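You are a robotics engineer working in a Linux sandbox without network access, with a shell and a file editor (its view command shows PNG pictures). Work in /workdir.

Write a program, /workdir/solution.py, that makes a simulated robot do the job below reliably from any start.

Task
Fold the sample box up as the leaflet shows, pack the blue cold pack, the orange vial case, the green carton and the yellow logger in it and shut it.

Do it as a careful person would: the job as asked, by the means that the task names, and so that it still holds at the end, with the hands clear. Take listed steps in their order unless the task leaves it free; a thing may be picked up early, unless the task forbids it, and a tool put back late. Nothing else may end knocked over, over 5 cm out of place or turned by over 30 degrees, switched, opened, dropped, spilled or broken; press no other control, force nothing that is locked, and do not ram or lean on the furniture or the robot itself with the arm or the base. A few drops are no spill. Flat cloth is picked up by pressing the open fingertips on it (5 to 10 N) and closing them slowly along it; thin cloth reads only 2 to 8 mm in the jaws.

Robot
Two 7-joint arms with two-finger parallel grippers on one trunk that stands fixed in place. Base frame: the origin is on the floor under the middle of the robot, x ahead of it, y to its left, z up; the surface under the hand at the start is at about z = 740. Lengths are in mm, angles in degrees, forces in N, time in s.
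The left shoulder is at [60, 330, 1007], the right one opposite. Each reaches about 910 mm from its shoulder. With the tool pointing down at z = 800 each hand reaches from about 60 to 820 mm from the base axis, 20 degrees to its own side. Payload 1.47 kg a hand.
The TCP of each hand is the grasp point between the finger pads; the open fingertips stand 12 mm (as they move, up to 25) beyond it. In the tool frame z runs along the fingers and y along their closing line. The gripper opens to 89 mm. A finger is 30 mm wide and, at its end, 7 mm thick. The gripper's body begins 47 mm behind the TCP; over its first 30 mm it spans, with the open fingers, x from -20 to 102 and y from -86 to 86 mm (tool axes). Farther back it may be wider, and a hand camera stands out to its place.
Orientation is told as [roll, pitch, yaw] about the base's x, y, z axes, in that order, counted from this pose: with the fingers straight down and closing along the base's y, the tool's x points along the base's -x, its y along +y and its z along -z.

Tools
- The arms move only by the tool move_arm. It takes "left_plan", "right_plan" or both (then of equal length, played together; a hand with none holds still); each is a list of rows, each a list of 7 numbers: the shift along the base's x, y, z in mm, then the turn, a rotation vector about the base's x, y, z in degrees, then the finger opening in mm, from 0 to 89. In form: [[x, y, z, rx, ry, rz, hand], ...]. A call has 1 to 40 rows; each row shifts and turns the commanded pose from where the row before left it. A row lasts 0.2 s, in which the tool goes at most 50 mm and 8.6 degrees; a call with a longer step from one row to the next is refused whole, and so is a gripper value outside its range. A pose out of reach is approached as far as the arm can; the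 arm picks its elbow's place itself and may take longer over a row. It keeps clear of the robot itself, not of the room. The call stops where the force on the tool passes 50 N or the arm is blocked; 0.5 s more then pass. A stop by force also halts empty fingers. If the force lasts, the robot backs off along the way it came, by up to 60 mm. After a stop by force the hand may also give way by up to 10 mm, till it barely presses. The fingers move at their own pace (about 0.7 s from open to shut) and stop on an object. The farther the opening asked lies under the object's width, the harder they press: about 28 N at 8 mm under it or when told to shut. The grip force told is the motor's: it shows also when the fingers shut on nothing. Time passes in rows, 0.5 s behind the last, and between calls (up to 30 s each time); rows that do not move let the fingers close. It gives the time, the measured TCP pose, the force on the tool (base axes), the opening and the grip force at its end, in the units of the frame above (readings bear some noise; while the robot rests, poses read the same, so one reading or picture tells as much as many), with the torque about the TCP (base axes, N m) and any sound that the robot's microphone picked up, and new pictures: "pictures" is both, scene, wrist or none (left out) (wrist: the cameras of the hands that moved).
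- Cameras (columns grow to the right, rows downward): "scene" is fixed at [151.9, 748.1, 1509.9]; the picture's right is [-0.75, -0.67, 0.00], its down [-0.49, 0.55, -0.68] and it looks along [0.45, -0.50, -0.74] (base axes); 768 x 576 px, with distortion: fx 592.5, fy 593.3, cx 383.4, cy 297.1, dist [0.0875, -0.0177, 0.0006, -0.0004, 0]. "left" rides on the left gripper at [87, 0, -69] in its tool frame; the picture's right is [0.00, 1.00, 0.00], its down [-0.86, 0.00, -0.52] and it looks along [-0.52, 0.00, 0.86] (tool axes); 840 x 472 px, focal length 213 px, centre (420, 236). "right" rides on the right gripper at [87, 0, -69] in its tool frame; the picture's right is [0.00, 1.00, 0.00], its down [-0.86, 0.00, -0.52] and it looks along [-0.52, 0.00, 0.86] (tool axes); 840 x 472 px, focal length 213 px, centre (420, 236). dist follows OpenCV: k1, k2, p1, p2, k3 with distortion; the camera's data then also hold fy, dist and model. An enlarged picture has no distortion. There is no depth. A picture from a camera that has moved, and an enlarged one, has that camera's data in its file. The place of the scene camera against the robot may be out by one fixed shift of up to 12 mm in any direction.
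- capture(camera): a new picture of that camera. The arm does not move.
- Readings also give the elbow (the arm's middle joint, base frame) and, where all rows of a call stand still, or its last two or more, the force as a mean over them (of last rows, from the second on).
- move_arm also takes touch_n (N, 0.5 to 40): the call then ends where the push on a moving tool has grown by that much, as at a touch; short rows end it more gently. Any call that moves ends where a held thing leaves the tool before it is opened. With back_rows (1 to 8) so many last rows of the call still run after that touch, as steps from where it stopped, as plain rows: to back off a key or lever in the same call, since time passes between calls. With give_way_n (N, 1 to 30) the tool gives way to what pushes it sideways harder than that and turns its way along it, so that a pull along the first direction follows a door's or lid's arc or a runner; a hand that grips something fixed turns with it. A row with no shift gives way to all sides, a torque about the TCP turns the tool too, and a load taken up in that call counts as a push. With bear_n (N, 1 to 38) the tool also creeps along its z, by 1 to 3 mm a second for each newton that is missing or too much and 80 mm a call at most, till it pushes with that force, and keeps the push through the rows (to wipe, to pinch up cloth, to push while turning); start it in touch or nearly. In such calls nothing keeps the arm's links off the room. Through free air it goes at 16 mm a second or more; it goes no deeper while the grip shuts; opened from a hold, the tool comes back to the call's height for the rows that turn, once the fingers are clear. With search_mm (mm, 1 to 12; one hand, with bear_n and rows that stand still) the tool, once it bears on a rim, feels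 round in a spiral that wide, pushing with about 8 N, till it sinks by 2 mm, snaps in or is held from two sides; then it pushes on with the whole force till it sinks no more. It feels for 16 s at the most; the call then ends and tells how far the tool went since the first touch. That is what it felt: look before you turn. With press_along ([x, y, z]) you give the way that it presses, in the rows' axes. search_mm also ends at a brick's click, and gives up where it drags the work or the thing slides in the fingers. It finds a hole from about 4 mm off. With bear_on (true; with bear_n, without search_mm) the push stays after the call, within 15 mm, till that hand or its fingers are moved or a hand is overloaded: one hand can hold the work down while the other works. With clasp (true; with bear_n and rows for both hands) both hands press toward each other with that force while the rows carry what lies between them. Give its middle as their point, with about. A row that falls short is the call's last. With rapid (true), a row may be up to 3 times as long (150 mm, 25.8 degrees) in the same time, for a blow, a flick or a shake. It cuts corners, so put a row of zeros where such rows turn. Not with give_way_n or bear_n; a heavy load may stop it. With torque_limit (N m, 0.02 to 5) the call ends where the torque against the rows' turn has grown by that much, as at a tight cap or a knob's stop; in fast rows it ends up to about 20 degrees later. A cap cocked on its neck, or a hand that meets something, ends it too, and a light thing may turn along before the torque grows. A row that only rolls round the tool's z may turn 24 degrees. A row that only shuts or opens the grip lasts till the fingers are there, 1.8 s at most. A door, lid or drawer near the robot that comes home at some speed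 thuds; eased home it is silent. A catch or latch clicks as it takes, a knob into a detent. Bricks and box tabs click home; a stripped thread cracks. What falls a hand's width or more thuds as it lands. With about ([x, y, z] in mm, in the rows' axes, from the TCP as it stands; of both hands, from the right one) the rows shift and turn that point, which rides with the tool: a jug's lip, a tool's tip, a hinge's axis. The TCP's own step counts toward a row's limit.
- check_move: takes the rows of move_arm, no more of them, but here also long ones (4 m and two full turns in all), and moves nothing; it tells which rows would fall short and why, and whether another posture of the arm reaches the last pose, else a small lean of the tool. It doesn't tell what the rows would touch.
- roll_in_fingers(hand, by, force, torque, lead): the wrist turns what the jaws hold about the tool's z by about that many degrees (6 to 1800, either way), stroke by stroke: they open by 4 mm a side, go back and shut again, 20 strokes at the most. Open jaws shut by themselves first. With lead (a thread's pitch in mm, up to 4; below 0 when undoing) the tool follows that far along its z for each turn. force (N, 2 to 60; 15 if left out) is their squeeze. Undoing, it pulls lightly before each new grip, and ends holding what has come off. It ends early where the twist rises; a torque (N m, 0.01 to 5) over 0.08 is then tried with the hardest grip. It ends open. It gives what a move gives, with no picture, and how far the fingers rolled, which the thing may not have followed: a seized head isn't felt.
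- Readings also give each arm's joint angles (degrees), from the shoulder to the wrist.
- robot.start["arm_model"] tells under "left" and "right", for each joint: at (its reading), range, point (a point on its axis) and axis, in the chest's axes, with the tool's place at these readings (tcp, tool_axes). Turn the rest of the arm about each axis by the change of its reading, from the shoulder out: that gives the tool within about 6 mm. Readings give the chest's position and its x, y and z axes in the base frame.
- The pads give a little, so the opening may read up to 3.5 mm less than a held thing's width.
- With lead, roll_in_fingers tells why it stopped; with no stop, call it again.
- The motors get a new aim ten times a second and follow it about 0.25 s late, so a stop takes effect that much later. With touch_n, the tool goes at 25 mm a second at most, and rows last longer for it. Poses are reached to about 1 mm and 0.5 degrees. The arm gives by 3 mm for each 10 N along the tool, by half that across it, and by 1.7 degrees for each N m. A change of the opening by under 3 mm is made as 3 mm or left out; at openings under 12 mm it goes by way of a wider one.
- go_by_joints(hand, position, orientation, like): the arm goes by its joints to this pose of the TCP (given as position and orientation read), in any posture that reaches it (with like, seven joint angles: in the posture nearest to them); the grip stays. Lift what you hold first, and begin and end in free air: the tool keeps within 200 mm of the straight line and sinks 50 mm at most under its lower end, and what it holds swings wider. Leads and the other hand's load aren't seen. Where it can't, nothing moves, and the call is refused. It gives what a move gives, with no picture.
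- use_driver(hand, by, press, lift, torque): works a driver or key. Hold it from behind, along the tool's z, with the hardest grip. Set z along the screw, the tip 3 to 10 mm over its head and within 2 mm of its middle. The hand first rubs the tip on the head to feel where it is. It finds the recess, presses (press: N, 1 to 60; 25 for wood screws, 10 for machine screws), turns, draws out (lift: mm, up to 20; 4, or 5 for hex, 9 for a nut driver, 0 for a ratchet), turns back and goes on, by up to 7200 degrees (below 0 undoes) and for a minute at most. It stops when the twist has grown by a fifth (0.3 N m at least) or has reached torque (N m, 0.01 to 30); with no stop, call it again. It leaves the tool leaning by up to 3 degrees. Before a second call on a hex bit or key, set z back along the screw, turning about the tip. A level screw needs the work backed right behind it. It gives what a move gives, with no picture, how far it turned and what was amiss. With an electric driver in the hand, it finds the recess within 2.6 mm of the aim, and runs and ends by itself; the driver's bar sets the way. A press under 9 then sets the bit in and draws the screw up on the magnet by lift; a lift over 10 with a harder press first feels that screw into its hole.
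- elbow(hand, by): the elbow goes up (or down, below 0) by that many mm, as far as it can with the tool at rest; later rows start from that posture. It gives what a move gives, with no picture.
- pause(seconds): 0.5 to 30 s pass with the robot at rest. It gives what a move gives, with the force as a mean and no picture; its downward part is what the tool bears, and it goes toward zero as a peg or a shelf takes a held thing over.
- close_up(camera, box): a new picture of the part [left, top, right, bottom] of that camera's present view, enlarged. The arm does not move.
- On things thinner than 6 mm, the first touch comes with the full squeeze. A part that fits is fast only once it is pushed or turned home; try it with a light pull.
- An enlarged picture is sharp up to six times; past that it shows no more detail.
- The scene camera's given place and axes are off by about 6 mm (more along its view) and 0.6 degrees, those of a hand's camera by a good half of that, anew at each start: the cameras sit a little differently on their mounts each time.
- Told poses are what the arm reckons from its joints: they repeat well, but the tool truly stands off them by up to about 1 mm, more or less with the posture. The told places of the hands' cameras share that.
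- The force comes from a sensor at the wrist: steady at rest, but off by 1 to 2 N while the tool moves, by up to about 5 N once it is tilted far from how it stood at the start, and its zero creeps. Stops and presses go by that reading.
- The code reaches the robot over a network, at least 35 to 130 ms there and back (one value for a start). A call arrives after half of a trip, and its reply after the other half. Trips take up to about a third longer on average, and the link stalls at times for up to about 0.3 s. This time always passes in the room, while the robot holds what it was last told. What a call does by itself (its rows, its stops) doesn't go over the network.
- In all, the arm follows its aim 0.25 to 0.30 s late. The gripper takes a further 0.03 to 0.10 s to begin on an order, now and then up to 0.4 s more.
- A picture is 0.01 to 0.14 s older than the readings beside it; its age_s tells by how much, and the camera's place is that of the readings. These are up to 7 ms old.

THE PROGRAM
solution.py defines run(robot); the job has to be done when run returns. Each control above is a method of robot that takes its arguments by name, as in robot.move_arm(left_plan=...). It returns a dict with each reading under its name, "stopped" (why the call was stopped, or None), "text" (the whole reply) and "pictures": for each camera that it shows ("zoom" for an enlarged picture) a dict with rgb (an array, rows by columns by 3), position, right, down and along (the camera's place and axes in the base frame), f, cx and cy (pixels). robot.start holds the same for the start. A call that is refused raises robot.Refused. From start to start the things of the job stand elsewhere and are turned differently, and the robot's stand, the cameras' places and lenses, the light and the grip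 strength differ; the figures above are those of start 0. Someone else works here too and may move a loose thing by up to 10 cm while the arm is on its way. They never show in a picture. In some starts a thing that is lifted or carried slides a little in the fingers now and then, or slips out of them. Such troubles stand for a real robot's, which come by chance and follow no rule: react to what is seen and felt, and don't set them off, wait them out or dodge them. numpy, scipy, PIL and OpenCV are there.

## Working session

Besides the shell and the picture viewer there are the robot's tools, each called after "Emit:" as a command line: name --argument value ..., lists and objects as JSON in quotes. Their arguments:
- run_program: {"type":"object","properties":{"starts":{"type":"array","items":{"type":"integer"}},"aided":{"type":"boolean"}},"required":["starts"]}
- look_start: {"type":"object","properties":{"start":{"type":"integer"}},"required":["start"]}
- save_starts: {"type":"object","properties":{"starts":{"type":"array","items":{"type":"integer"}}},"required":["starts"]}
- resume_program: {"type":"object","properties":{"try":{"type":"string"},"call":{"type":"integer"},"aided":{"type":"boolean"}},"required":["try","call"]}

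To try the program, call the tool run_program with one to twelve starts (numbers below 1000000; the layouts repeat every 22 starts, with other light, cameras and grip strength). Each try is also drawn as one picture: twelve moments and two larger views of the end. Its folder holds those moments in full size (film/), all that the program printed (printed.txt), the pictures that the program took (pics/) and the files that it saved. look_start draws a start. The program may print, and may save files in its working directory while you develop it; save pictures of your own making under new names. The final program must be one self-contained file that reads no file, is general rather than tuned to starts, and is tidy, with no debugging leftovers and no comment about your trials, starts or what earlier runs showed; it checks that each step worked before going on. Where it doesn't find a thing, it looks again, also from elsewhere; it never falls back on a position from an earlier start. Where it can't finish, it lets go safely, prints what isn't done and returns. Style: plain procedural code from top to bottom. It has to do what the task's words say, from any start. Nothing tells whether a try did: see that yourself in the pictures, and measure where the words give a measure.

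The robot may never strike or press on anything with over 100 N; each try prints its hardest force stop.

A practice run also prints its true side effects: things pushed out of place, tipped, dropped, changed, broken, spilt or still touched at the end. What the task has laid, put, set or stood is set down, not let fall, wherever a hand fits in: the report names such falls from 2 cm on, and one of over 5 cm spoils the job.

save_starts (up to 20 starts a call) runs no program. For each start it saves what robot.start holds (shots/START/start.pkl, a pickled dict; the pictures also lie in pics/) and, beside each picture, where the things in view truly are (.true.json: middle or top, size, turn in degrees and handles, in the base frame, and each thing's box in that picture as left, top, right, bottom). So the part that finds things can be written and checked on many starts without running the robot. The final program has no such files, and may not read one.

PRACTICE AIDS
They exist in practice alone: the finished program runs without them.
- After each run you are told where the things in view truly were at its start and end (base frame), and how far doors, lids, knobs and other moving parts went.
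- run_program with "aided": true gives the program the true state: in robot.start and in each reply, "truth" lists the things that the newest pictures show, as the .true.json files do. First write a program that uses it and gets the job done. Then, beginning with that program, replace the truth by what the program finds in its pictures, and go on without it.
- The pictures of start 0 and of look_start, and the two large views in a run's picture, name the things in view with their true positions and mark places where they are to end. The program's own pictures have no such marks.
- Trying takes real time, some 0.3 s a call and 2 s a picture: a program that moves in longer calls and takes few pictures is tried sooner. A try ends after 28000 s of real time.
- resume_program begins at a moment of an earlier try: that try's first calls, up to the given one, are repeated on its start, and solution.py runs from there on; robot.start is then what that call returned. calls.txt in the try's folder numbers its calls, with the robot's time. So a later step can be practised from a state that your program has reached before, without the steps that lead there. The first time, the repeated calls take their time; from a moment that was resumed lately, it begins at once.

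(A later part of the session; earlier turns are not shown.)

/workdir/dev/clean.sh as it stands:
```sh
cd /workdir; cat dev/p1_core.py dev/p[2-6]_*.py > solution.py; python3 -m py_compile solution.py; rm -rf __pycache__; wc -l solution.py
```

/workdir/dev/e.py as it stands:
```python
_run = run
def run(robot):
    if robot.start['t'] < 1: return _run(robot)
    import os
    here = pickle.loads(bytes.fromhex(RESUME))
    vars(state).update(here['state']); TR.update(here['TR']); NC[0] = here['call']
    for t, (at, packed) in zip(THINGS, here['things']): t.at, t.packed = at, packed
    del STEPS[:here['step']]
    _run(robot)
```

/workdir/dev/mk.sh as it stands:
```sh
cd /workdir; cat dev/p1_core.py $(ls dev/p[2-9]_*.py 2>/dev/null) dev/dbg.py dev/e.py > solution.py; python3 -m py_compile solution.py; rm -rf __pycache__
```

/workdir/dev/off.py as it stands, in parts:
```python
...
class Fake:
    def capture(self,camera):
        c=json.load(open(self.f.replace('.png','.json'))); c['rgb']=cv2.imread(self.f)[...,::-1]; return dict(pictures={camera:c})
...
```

Emit:
run_program --starts '[35,30]'

```text
start 35: the program ran to its end; ended at 708 s after 343 calls; force stops 0; side effects: none; picture: runs/057_start35/film.png
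truly, at the start (base frame, mm): sample box middle [614.0, 238.0, 741.0], turned 6.0 degrees; blue cold pack middle [632.0, -161.0, 750.0], turned 133.0 degrees; sample box inside top [614.0, 240.0, 743.0], turned 6.0 degrees; orange vial case middle [637.0, -349.0, 751.0], turned 85.0 degrees; green carton middle [784.0, -194.0, 751.0], turned 6.0 degrees; yellow logger middle [604.0, -51.0, 749.0], turned -58.0 degrees; sample box left front ear middle [499.0, 117.0, 741.0], turned to -0.0 degrees (shut 90.0, open 0.0); sample box left side middle [487.0, 224.0, 741.0], turned to 0.0 degrees (shut 90.0, open 0.0); sample box left back ear middle [476.0, 331.0, 741.0], turned to 0.0 degrees (shut 90.0, open 0.0); sample box front wall middle [626.0, 130.0, 741.0], turned to -0.0 degrees (shut 90.0, open 0.0); sample box wall top middle [629.0, 101.0, 741.0], turned to -0.0 degrees (shut 90.0, open 0.0); sample box inner wall middle [632.0, 72.0, 741.0], turned to -0.0 degrees (shut 90.0, open 0.0); sample box back wall middle [603.0, 346.0, 741.0], turned to -0.0 degrees (shut 90.0, open 0.0); sample box left lid wing middle [475.0, 439.0, 741.0], turned to 0.0 degrees (shut 90.0, open 0.0)
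truly, at the end (base frame, mm): sample box middle [528.0, 107.0, 741.0], turned -1.0 degrees; blue cold pack middle [491.0, 141.0, 753.0], turned 179.0 degrees; sample box inside top [528.0, 109.0, 743.0], turned -1.0 degrees; orange vial case middle [571.0, 80.0, 754.0], turned -1.0 degrees; green carton middle [491.0, 78.0, 754.0], turned -1.0 degrees; sample box wall top middle [527.0, 29.0, 794.0], turned to 91.4 degrees (shut 90.0, open 0.0); sample box front wall middle [527.0, 26.0, 768.0], turned to 89.5 degrees (shut 90.0, open 0.0); sample box inner wall middle [527.0, 33.0, 768.0], turned to 87.8 degrees (shut 90.0, open 0.0); sample box lid flap middle [527.0, 37.0, 769.0], turned to 86.1 degrees (shut 90.0, open 0.0); sample box lid middle [528.0, 114.0, 793.0], turned to 93.7 degrees (shut 90.0, open 0.0); sample box left lid wing middle [435.0, 114.0, 772.0], turned to 100.0 degrees (shut 90.0, open 0.0); sample box left side middle [427.0, 110.0, 768.0], turned to 90.2 degrees (shut 90.0, open 0.0); sample box right lid wing middle [623.0, 110.0, 772.0], turned to 96.1 degrees (shut 90.0, open 0.0); sample box right side middle [630.0, 105.0, 768.0], turned to 89.8 degrees (shut 90.0, open 0.0); sample box left back ear middle [458.0, 187.0, 768.0], turned to 89.5 degrees (shut 90.0, open 0.0); sample box back wall middle [530.0, 190.0, 768.0], turned to 87.7 degrees (shut 90.0, open 0.0)
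truly, parts that move: sample box left front ear turns from 90 (shut) to 0 (open) degrees: -0 at the start, -66.6 to 159.4 on the way, 89.6 at the end; sample box left side turns from 90 (shut) to 0 (open) degrees: 0 at the start, 0 to 157.2 on the way, 90.2 at the end; sample box left back ear turns from 90 (shut) to 0 (open) degrees: 0 at the start, -66.6 to 158.2 on the way, 89.5 at the end; sample box front wall turns from 90 (shut) to 0 (open) degrees: -0 at the start, -0 to 90.5 on the way, 89.5 at the end; sample box wall top turns from 90 (shut) to 0 (open) degrees: -0 at the start, -0 to 98.3 on the way, 91.4 at the end; sample box inner wall turns from 90 (shut) to 0 (open) degrees: -0 at the start, -0 to 109.6 on the way, 87.8 at the end; sample box back wall turns from 90 (shut) to 0 (open) degrees: -0 at the start, -0.2 to 90.5 on the way, 87.7 at the end; sample box left lid wing turns from 90 (shut) to 0 (open) degrees: 0 at the start, -0.1 to 168.3 on the way, 100 at the end
The box is folded, packed and shut.

start 30: the program ran to its end; ended at 574 s after 294 calls; force stops 0; side effects: sendout cold was dropped, not set down; blue cold pack was let fall 5 cm into its place; picture: runs/057_start30/film.png
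truly, at the start (base frame, mm): sample box middle [478.0, 212.0, 741.0], turned 36.0 degrees; blue cold pack middle [482.0, -88.0, 750.0], turned 39.0 degrees; sample box inside top [477.0, 214.0, 743.0], turned 36.0 degrees; orange vial case middle [522.0, -257.0, 751.0], turned -25.0 degrees; green carton middle [400.0, -224.0, 751.0], turned 0.0 degrees; yellow logger middle [579.0, -121.0, 749.0], turned -95.0 degrees; sample box left side middle [375.0, 137.0, 741.0], turned to 0.0 degrees (shut 90.0, open 0.0); sample box front wall middle [542.0, 125.0, 741.0], turned to -0.0 degrees (shut 90.0, open 0.0); sample box left front ear middle [438.0, 50.0, 741.0], turned to -0.0 degrees (shut 90.0, open 0.0); sample box back wall middle [415.0, 300.0, 741.0], turned to -0.0 degrees (shut 90.0, open 0.0); sample box left back ear middle [311.0, 224.0, 741.0], turned to 0.0 degrees (shut 90.0, open 0.0); sample box wall top middle [560.0, 101.0, 741.0], turned to -0.0 degrees (shut 90.0, open 0.0); sample box inner wall middle [577.0, 77.0, 741.0], turned to -0.0 degrees (shut 90.0, open 0.0); sample box right side middle [582.0, 288.0, 741.0], turned to 0.0 degrees (shut 90.0, open 0.0); sample box right front ear middle [645.0, 201.0, 741.0], turned to -0.0 degrees (shut 90.0, open 0.0); sample box right back ear middle [519.0, 375.0, 741.0], turned to 0.0 degrees (shut 90.0, open 0.0)
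truly, at the end (base frame, mm): sample box middle [523.0, 119.0, 741.0], turned 1.0 degrees; blue cold pack middle [501.0, -19.0, 750.0], turned 5.0 degrees; sample box inside top [523.0, 121.0, 743.0], turned 1.0 degrees; orange vial case middle [522.0, -257.0, 751.0], turned -25.0 degrees; green carton middle [400.0, -224.0, 751.0], turned 0.0 degrees; yellow logger middle [579.0, -121.0, 749.0], turned -95.0 degrees; sample box wall top middle [525.0, 41.0, 794.0], turned to 91.0 degrees (shut 90.0, open 0.0); sample box lid flap middle [517.0, 376.0, 871.0], turned to 59.4 degrees (shut 90.0, open 0.0); sample box front wall middle [525.0, 38.0, 768.0], turned to 89.5 degrees (shut 90.0, open 0.0); sample box inner wall middle [525.0, 45.0, 768.0], turned to 88.2 degrees (shut 90.0, open 0.0); sample box right front ear middle [597.0, 43.0, 768.0], turned to 89.6 degrees (shut 90.0, open 0.0); sample box left side middle [422.0, 117.0, 768.0], turned to 90.8 degrees (shut 90.0, open 0.0); sample box left lid wing middle [426.0, 302.0, 828.0], turned to 100.0 degrees (shut 90.0, open 0.0); sample box right side middle [625.0, 122.0, 768.0], turned to 90.0 degrees (shut 90.0, open 0.0); sample box lid middle [519.0, 311.0, 809.0], turned to -0.4 degrees (shut 90.0, open 0.0); sample box left back ear middle [450.0, 196.0, 768.0], turned to 90.7 degrees (shut 90.0, open 0.0)
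truly, parts that move: sample box left side turns from 90 (shut) to 0 (open) degrees: 0 at the start, 0 to 157.9 on the way, 90.8 at the end; sample box front wall turns from 90 (shut) to 0 (open) degrees: -0 at the start, -0 to 90.5 on the way, 89.5 at the end; sample box left front ear turns from 90 (shut) to 0 (open) degrees: -0 at the start, -68.9 to 157.3 on the way, 89.6 at the end; sample box back wall turns from 90 (shut) to 0 (open) degrees: -0 at the start, -0.3 to 32.6 on the way, 32.2 at the end; sample box left back ear turns from 90 (shut) to 0 (open) degrees: 0 at the start, -68.9 to 158.3 on the way, 90.7 at the end; sample box wall top turns from 90 (shut) to 0 (open) degrees: -0 at the start, -0 to 98.3 on the way, 91 at the end; sample box inner wall turns from 90 (shut) to 0 (open) degrees: -0 at the start, -0 to 109 on the way, 88.2 at the end; sample box right side turns from 90 (shut) to 0 (open) degrees: 0 at the start, 0 to 145.6 on the way, 90 at the end
Stopped: the blue cold pack could not be packed. Not done: pack the things; shut the lid.
```

```bash
cd /workdir; ls runs/057_start30 runs/057_start30/film; tail -n 75 runs/057_start30/calls.txt | cut -c1-200; cat runs/057_start30/printed.txt | grep -v '^truly' | cut -c1-600
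```

```text
runs/057_start30:
calls.txt
film
film.png
pics
printed.txt
solution.py

runs/057_start30/film:
00_0s.png
01_22s.png
02_54s.png
03_77s.png
04_105s.png
05_136s.png
06_183s.png
07_229s.png
08_287s.png
09_357s.png
10_484s.png
11_574s.png
220 474.1 s capture
221 475.6 s move_arm
222 476.9 s move_arm
223 481.6 s move_arm
224 481.7 s capture
225 483.1 s move_arm
226 484.3 s move_arm
227 488.9 s move_arm
228 494.5 s pause
229 497.1 s move_arm
230 498.3 s move_arm
231 500.1 s move_arm
232 501.3 s move_arm
233 502.5 s move_arm
234 503.9 s move_arm
235 505.9 s move_arm
236 510.1 s move_arm
237 510.1 s capture
238 512.2 s move_arm
239 512.3 s capture
240 513.3 s move_arm
241 514.3 s move_arm
242 516.5 s move_arm
243 518.0 s move_arm
244 520.7 s move_arm
245 521.9 s move_arm
246 522.7 s move_arm
247 524.3 s move_arm
248 524.4 s capture
249 526.2 s move_arm
250 526.3 s capture
251 527.4 s move_arm
252 528.4 s move_arm
253 530.6 s move_arm
254 531.4 s move_arm
255 532.5 s move_arm
256 533.5 s move_arm
257 533.5 s capture
258 534.8 s move_arm
259 535.7 s move_arm
260 538.0 s move_arm
261 538.8 s move_arm
262 539.8 s move_arm
263 540.8 s move_arm
264 540.9 s capture
265 541.9 s move_arm
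266 542.9 s move_arm
267 545.2 s move_arm
268 546.0 s move_arm
269 547.2 s move_arm
270 548.2 s move_arm
271 548.3 s capture
272 549.5 s move_arm
273 550.5 s move_arm
274 552.9 s move_arm
275 553.7 s move_arm
276 554.8 s move_arm
277 555.8 s move_arm
278 555.9 s capture
279 557.0 s move_arm
280 557.9 s move_arm
281 560.4 s move_arm
282 561.1 s move_arm
283 562.2 s move_arm
284 563.2 s move_arm
285 563.2 s capture
286 564.3 s move_arm
287 565.3 s move_arm
288 567.7 s move_arm
289 568.5 s move_arm
290 569.7 s move_arm
291 570.7 s move_arm
292 571.5 s move_arm
293 572.5 s move_arm
294 573.5 s move_arm
Stopped: the blue cold pack could not be packed. Not done: pack the things; shut the lid.
```

View /workdir/runs/057_start30/film.png

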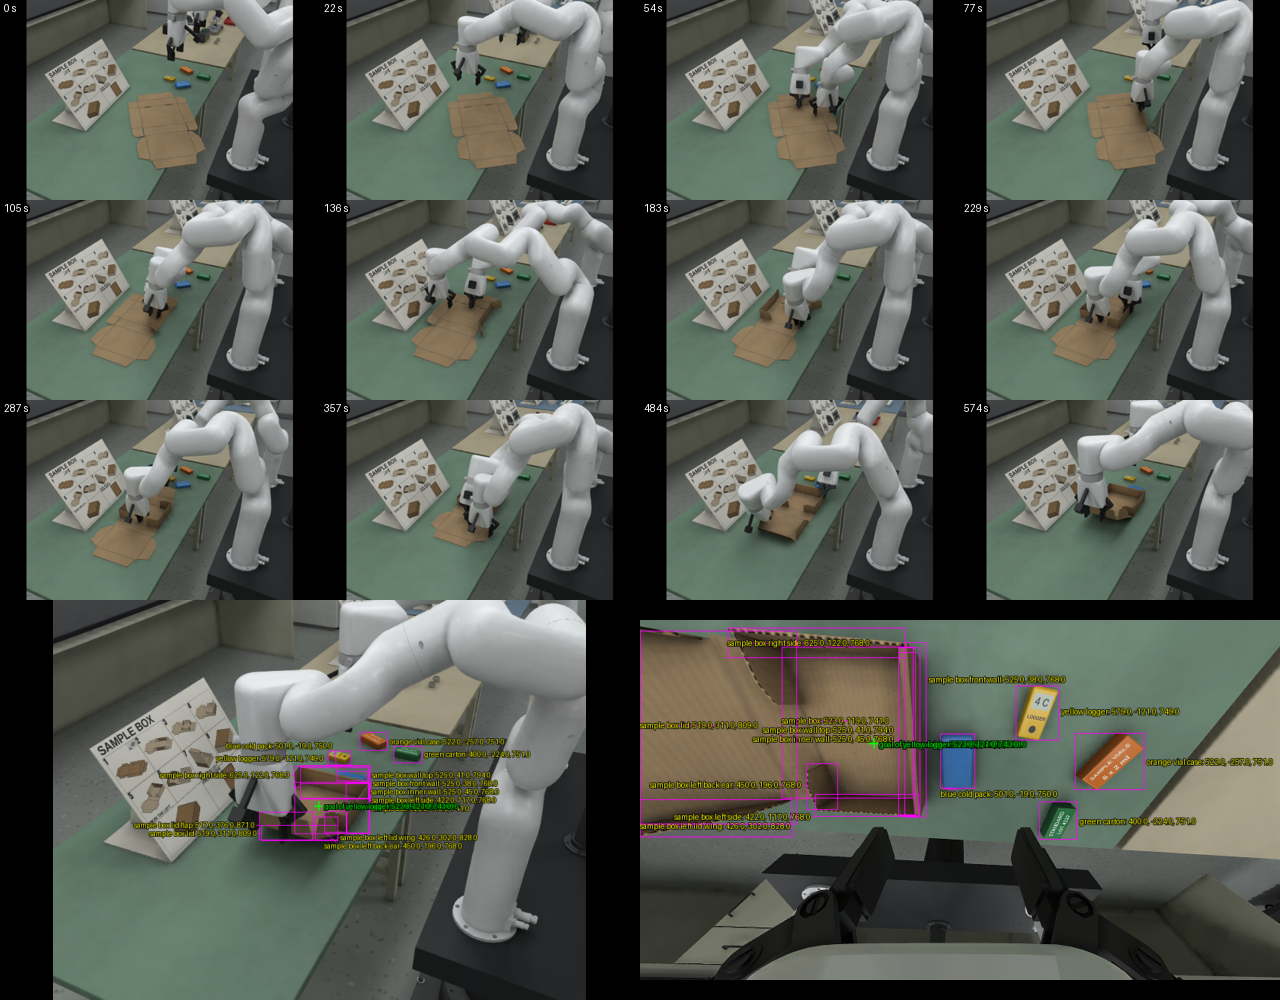

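```bash
cd /workdir && cat > solution.py <<'EOF'
def run(robot):
    print(robot.start['text'][:1500])
    r = robot.capture(camera='right')
    for t in r.get('truth', []):
        if 'cold' in t['name']: print(t)
    raise SystemExit
EOF
```

```text
(no output)
```

Emit:
resume_program --try "057_start30" --call 244 --aided true

```text
start 30: the program ran to its end; ended at 521 s after 1 calls; force stops 0; side effects: sendout cold was dropped, not set down; blue cold pack was let fall 5 cm into its place; picture: runs/058_start30/film.png
truly, at the start (base frame, mm): sample box middle [478.0, 212.0, 741.0], turned 36.0 degrees; blue cold pack middle [482.0, -88.0, 750.0], turned 39.0 degrees; sample box inside top [477.0, 214.0, 743.0], turned 36.0 degrees; orange vial case middle [522.0, -257.0, 751.0], turned -25.0 degrees; green carton middle [400.0, -224.0, 751.0], turned 0.0 degrees; yellow logger middle [579.0, -121.0, 749.0], turned -95.0 degrees; sample box left side middle [375.0, 137.0, 741.0], turned to 0.0 degrees (shut 90.0, open 0.0); sample box front wall middle [542.0, 125.0, 741.0], turned to -0.0 degrees (shut 90.0, open 0.0); sample box left front ear middle [438.0, 50.0, 741.0], turned to -0.0 degrees (shut 90.0, open 0.0); sample box back wall middle [415.0, 300.0, 741.0], turned to -0.0 degrees (shut 90.0, open 0.0); sample box left back ear middle [311.0, 224.0, 741.0], turned to 0.0 degrees (shut 90.0, open 0.0); sample box wall top middle [560.0, 101.0, 741.0], turned to -0.0 degrees (shut 90.0, open 0.0); sample box inner wall middle [577.0, 77.0, 741.0], turned to -0.0 degrees (shut 90.0, open 0.0); sample box right side middle [582.0, 288.0, 741.0], turned to 0.0 degrees (shut 90.0, open 0.0); sample box right front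 ear middle [645.0, 201.0, 741.0], turned to -0.0 degrees (shut 90.0, open 0.0); sample box right back ear middle [519.0, 375.0, 741.0], turned to 0.0 degrees (shut 90.0, open 0.0)
truly, at the end (base frame, mm): sample box middle [522.0, 113.0, 741.0], turned 1.0 degrees; blue cold pack middle [501.0, -19.0, 750.0], turned 5.0 degrees; sample box inside top [522.0, 115.0, 743.0], turned 1.0 degrees; orange vial case middle [522.0, -257.0, 751.0], turned -25.0 degrees; green carton middle [400.0, -224.0, 751.0], turned 0.0 degrees; yellow logger middle [579.0, -121.0, 749.0], turned -95.0 degrees; sample box wall top middle [523.0, 35.0, 794.0], turned to 91.5 degrees (shut 90.0, open 0.0); sample box left side middle [421.0, 112.0, 768.0], turned to 90.8 degrees (shut 90.0, open 0.0); sample box left front ear middle [451.0, 34.0, 768.0], turned to 89.6 degrees (shut 90.0, open 0.0); sample box inner wall middle [523.0, 38.0, 768.0], turned to 87.7 degrees (shut 90.0, open 0.0); sample box front wall middle [523.0, 31.0, 768.0], turned to 89.5 degrees (shut 90.0, open 0.0); sample box left back ear middle [449.0, 190.0, 768.0], turned to 90.8 degrees (shut 90.0, open 0.0); sample box right front ear middle [595.0, 36.0, 768.0], turned to 89.6 degrees (shut 90.0, open 0.0); sample box back wall middle [520.0, 217.0, 756.0], turned to 32.2 degrees (shut 90.0, open 0.0); sample box right side middle [623.0, 115.0, 768.0], turned to 90.0 degrees (shut 90.0, open 0.0); sample box right back ear middle [593.0, 192.0, 768.0], turned to 90.3 degrees (shut 90.0, open 0.0)
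truly, parts that move: sample box left side turns from 90 (shut) to 0 (open) degrees: 0 at the start, 0 to 157.9 on the way, 90.8 at the end; sample box front wall turns from 90 (shut) to 0 (open) degrees: -0 at the start, -0 to 90.5 on the way, 89.5 at the end; sample box left front ear turns from 90 (shut) to 0 (open) degrees: -0 at the start, -68.9 to 157.3 on the way, 89.6 at the end; sample box back wall turns from 90 (shut) to 0 (open) degrees: -0 at the start, -0.3 to 32.6 on the way, 32.2 at the end; sample box left back ear turns from 90 (shut) to 0 (open) degrees: 0 at the start, -68.9 to 158.3 on the way, 90.8 at the end; sample box wall top turns from 90 (shut) to 0 (open) degrees: -0 at the start, -0 to 98.3 on the way, 91.5 at the end; sample box inner wall turns from 90 (shut) to 0 (open) degrees: -0 at the start, -0 to 109 on the way, 87.7 at the end; sample box right side turns from 90 (shut) to 0 (open) degrees: 0 at the start, 0 to 145.6 on the way, 90 at the end
t: 520.7
left_position: [450.2, 500.5, 964.3]
left_orientation: [-0.1, 0.0, -88.0]
left_ft_force: [-0.3, -0.2, -0.1]
left_torque: [0.02, -0.04, 0.0]
left_grip_width: 34.8
left_finger_force: 0.0
left_joint angles: [-2.9, -8.4, -19.8, 126.0, -3.2, 62.1, 71.0]
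left_elbow: [64.9, 348.1, 1303.9]
right_position: [481.1, 89.7, 838.7]
right_orientation: [0.1, 0.1, -171.1]
right_ft_force: [-0.1, -0.2, -0.1]
right_torque: [0.03, 0.0, 0.01]
right_grip_width: 42.9
right_finger_force: 0.0
right_joint angles: [47.5, 31.5, -3.1, 95.4, 1.9, 53.0, 34.8]
right_elbow: [196.1, -186.0, 1229.0]
right joints allow a turn about the tool's z of: [170.0, -240.0]
chest position: [0.0, -0.0, 1007.1]
chest axes: [[1.0, 0.0001, 0.0], [-0.0001, 1.0, 0.0], [0.0, 0.0, 1.0]]
stopped in row 10 (right hand): the held thing left the tool; the commanded pose is now the measured one
{'name': 'blue cold pack', 'centre': [501.0, -19.0, 750.0], 'size': [85.0, 50.0, 20.0], 'yaw': 5.0, 'tilt': 180, 'foot_top_z': [740.0, 760.0]}
```

```bash
cd /workdir && sh dev/mk.sh; grep -l LOST runs/05*/log.txt; for r in 052_start1 053_start26; do echo $r; grep -B4 -A6 "LOST" runs/$r/log.txt | cut -c1-170; done; grep -h "slid" runs/053*/log.txt | cut -c1-60 | paste - - | head -14
```

```text
runs/053_start26/log.txt
runs/053_start28/log.txt
052_start1
053_start26
  slid o -0.5 true0.4 z72 tilt0
  sight#304 o floor3 [564.1  81.4 179.8] err[-0.9  0.4 -0.2] z3 tilt0
  well o off[-0.6  0.3] yaw-0.7
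  sight#306 g floor0 [ 439.9 -170.9  -39.5] err[-0.1  0.1  0.5] z0 tilt0
  LOST g #311 in take w48.4 f0.4 tip[ -83.3 -278.5   22.7]
  sight#313 g floor0 [ 427.5 -110.1  137. ] err[-0.5 -0.1 -0. ] z0 tilt0
  sight#315 g floor0 [ 427.  -110.1  137.2] err[-1.  -0.1  0.2] z0 tilt0
  look#321 r ok n120/134 a[123   0] err[ 1.4  0.  -0.1] b34/31 FW99 flap57 NW100
  slid g 3.2 true0.0 z66 tilt1
  sight#329 g floor3 [477.   77.    0.9] err[-2.   0.  -0.1] z3 tilt0
  well g off[-4.6  0.4] yaw0.3
  slid b -2.5 true0.0 z72 tilt0	  slid o 0.9 true1.4 z73 tilt1
  slid g -0.3 true-1.1 z71 tilt1	  slid y -0.5 true-0.2 z72 tilt0
  slid b -2.3 true0.8 z73 tilt0	  slid o -0.5 true0.4 z72 tilt0
  slid g 3.2 true0.0 z66 tilt1	  slid y -1.0 true0.3 z73 tilt0
  slid b -1.7 true1.9 z71 tilt1	  slid o -0.3 true1.8 z72 tilt0
  slid g 1.0 true1.1 z69 tilt0	  slid y 0.5 true1.1 z70 tilt0
  slid b -1.8 true-0.4 z71 tilt1	  slid o 1.6 true1.1 z71 tilt1
  slid g -0.9 true-1.2 z71 tilt1	  slid y -0.7 true0.4 z73 tilt0
  slid b -2.6 true-1.8 z72 tilt1	  slid o 0.1 true0.2 z74 tilt1
  slid g -0.1 true0.6 z73 tilt0	  slid y 2.2 true0.2 z69 tilt0
```

```bash
cd /workdir && grep -B3 -A4 "LOST" runs/053_start28/log.txt | cut -c1-170; grep -n "held thing" runs/052_start1/log.txt | cut -c1-120 | tail -8; sed -n '/== 7/,$p' runs/052_start1/log.txt | cut -c1-150 | head -50; sed -n '/== 0/,/== 1/p' runs/052_start1/log.txt | cut -c1-150 | head -30
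```

```text
#16 t37 == 0 box[600.2 100.2  -9. ] 
  sight#18 y floor0 [ 838.9 -251.9   27.7] err[-1.1  0.1 -0.3] z0 tilt0
  LOST y #23 in take w46.7 f0.4 tip[ 290.9 -309.1    4.4]
  sight#25 y floor0 [ 839.  -252.    28.3] err[-1.  -0.   0.3] z0 tilt0
  sight#36 b floor0 [ 827.1 -142.6   27.2] err[-0.9  0.4 -0.8] z0 tilt0
#45 t87 == 1 box[600.2 100.2  -9. ] 
  look#47 r ok n283/287 a[0 0] err[-2.7 -0.  -0.1] 
96:    STOP 248 stopped in row 6 (right hand): the held thing left the tool; the commanded pose is now the measured one
112:    STOP 281 stopped in row 12 (right hand): the held thing left the tool; the commanded pose is now the measured on
#222 t499 == 7 raise the back wall (57s) box[521.7 106.4   0.6]  b32 f90 inner90 NbE92 NfE90 NW101 NS91 flap59 FbE92 FfE90 FW96 FS89  top89
  sight#224 b floor0 [ 661.  -183.2  108.1] err[ 1.  -1.2  0.1] z0 tilt0
#227 t509 take blue cold pack r tip[ 136.  -291.1    4.3] F[0.5 0.1 2. ] g50 b32 f90 inner90 NbE92 NfE90 NW101 NS91 flap59 FbE92 FfE90 FW96 FS89  top8
  look#229 r ok n120/124 a[0 0] err[5.5 0.4 0.2] b35/32 FW101 flap56 NW105/101
  sight#230 b floor72 None 
#234 t521 set_down blue cold pack r tip[-41.4  29.4  88.9] F[ 0.3 -0.9 -0.5] g57 b32 f90 inner90 NbE92 NfE90 NW101 NS91 flap59 FbE92 FfE90 FW96 FS89  
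  sight#236 o floor0 [ 543.1 -132.6  -20.5] err[ 1.1 -0.6  0.5] z0 tilt0
  sight#242 o floor0 [617.5 -80.7 -23.5] err[ 1.5 -0.7  0.5] z0 tilt0
  sight#244 o floor0 [616.6 -81.1 156.7] err[ 0.6 -1.1  0.7] z0 tilt0
#247 t539 take orange vial case r tip[  89.8 -187.9    4.5] F[-0.  -0.9 -0.1] g40 b32 f90 inner90 NbE92 NfE90 NW101 NS91 flap59 FbE92 FfE90 FW96 FS89 
    STOP 248 stopped in row 6 (right hand): the held thing left the tool; the commanded pose is now the measured one
  sight#251 o floor0 [619.5 -74.2 150.7] err[ 1.5 -1.2  0.7] z0 tilt0
  sight#253 o floor0 [619.5 -74.4 149.8] err[ 1.5 -1.4 -0.2] z0 tilt0
#256 t555 take orange vial case r tip[  91.9 -182.5    4.6] F[ 0.1 -0.6 -0.1] g40 b32 f90 inner90 NbE92 NfE90 NW101 NS91 flap59 FbE92 FfE90 FW96 FS89 
  look#258 r ok n215/233 a[0 0] err[ 2.2 -1.   0.3] b29/32 FW154 flap56 NW100
  sight#259 o floor72 [570.   79.6   0.1] err[ 2.  -0.4 -0.9] z70 tilt1
#263 t566 set_down orange vial case r tip[ 41.4 -28.1  86.5] F[ 0.3 -0.8 -0.6] g47 b32 f90 inner90 NbE92 NfE90 NW101 NS91 flap59 FbE92 FfE90 FW96 FS89
  sight#265 g floor0 [ 480.3 -243.    98.8] err[ 0.3  1.  -0.2] z0 tilt0
#268 t575 take green carton r tip[ -45.5 -348.3    4.2] F[ 0.3 -0.7  0.1] g35 b32 f90 inner90 NbE92 NfE90 NW101 NS91 flap59 FbE92 FfE90 FW96 FS89  top
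  look#270 r BAD n117/126 a[1370    0] err[3.4 0.2 0.1] b35/32 FW101 flap56 NW104
  look#270 r BAD n117/126 a[1370    0] err[3.4 0.2 0.1] b35/32 FW101 flap56 NW104
  look#270 r BAD n117/126 a[1370    0] err[3.4 0.2 0.1] b35/32 FW101 flap56 NW104
  sight#271 g floor72 [480.5  72.7   3.8] err[ 3.5 -1.3  2.8] z71 tilt0
#275 t586 set_down green carton r tip[-43.5 -29.6  87.3] F[ 0.2 -0.5  0.2] g42 b32 f90 inner90 NbE92 NfE90 NW101 NS91 flap59 FbE92 FfE90 FW96 FS89  to
  sight#277 y floor0 [ 551.2 -244.3   77.1] err[1.2 0.7 0.1] z0 tilt0
#280 t595 take yellow logger r tip[  25.3 -350.6    4.5] F[ 0.4 -0.7  0.1] g34 b32 f90 inner90 NbE92 NfE90 NW101 NS91 flap59 FbE92 FfE90 FW96 FS89  to
    STOP 281 stopped in row 12 (right hand): the held thing left the tool; the commanded pose is now the measured one
  sight#284 y floor0 [557.8 -60.5  38.6] err[ 0.8 -1.5  0.6] z0 tilt0
  sight#286 y floor0 [558.9 -59.5  38.8] err[ 1.9 -0.5  0.8] z0 tilt0
#289 t609 take yellow logger r tip[  36.  -166.2    3.5] F[ 0.4 -0.6  0. ] g34 b32 f90 inner90 NbE92 NfE90 NW101 NS91 flap59 FbE92 FfE90 FW96 FS89  to
  look#291 r ok n259/270 a[237   0] err[2.  0.1 0.2] b31/32 FW156/96 flap56 NW103
  sight#292 y floor72 None 
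#296 t619 set_down yellow logger r tip[44.6 34.8 86.8] F[ 0.4 -0.6  0.3] g41 b32 f90 inner90 NbE92 NfE90 NW101 NS91 flap59 FbE92 FfE90 FW96 FS89  top8
#296 t619 == 8 pack the things (114s) box[521.  107.1   0.6]  b32 f90 inner90 NbE92 NfE90 NW101 NS91 flap59 FbE92 FfE90 FW96 FS89  top89
  look#298 r BAD n361/410 a[911   0] err[0.9 0.2 0.1] b32/32 FW99 flap55/59 NW102
  look#298 r BAD n361/410 a[911   0] err[0.9 0.2 0.1] b32/32 FW99 flap55/59 NW102
  look#298 r BAD n361/410 a[911   0] err[0.9 0.2 0.1] b32/32 FW99 flap55/59 NW102
  look#300 r BAD n299/345 a[1493    0] err[1.6 1.  0. ] b33/32 FW99 flap55/59 NW103/101
  look#300 r BAD n299/345 a[1493    0] err[1.6 1.  0. ] b33/32 FW99 flap55/59 NW103/101
  look#300 r BAD n299/345 a[1493    0] err[1.6 1.  0. ] b33/32 FW99 flap55/59 NW103/101
  look#302 r BAD n283/327 a[1572    0] err[1.9 2.1 0.1] b33 FW100 flap51/59 NW104/101
  look#302 r BAD n283/327 a[1572    0] err[1.9 2.1 0. ] b33 FW100 flap51/59 NW104/101
  look#302 r BAD n283/327 a[1572    0] err[1.9 2.1 0.1] b33 FW100 flap51/59 NW104/101
FAILED look_at_box:460 < approach:467 < hold_side_wall:975 < shut_lid:1024 the box does not look as it should by now
#16 t39 == 0 find the box and the things (24s) box[633.7 111.6  20.6]  
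#16 t39 == 1 make room (0s) box[633.7 111.6  20.6]  
```

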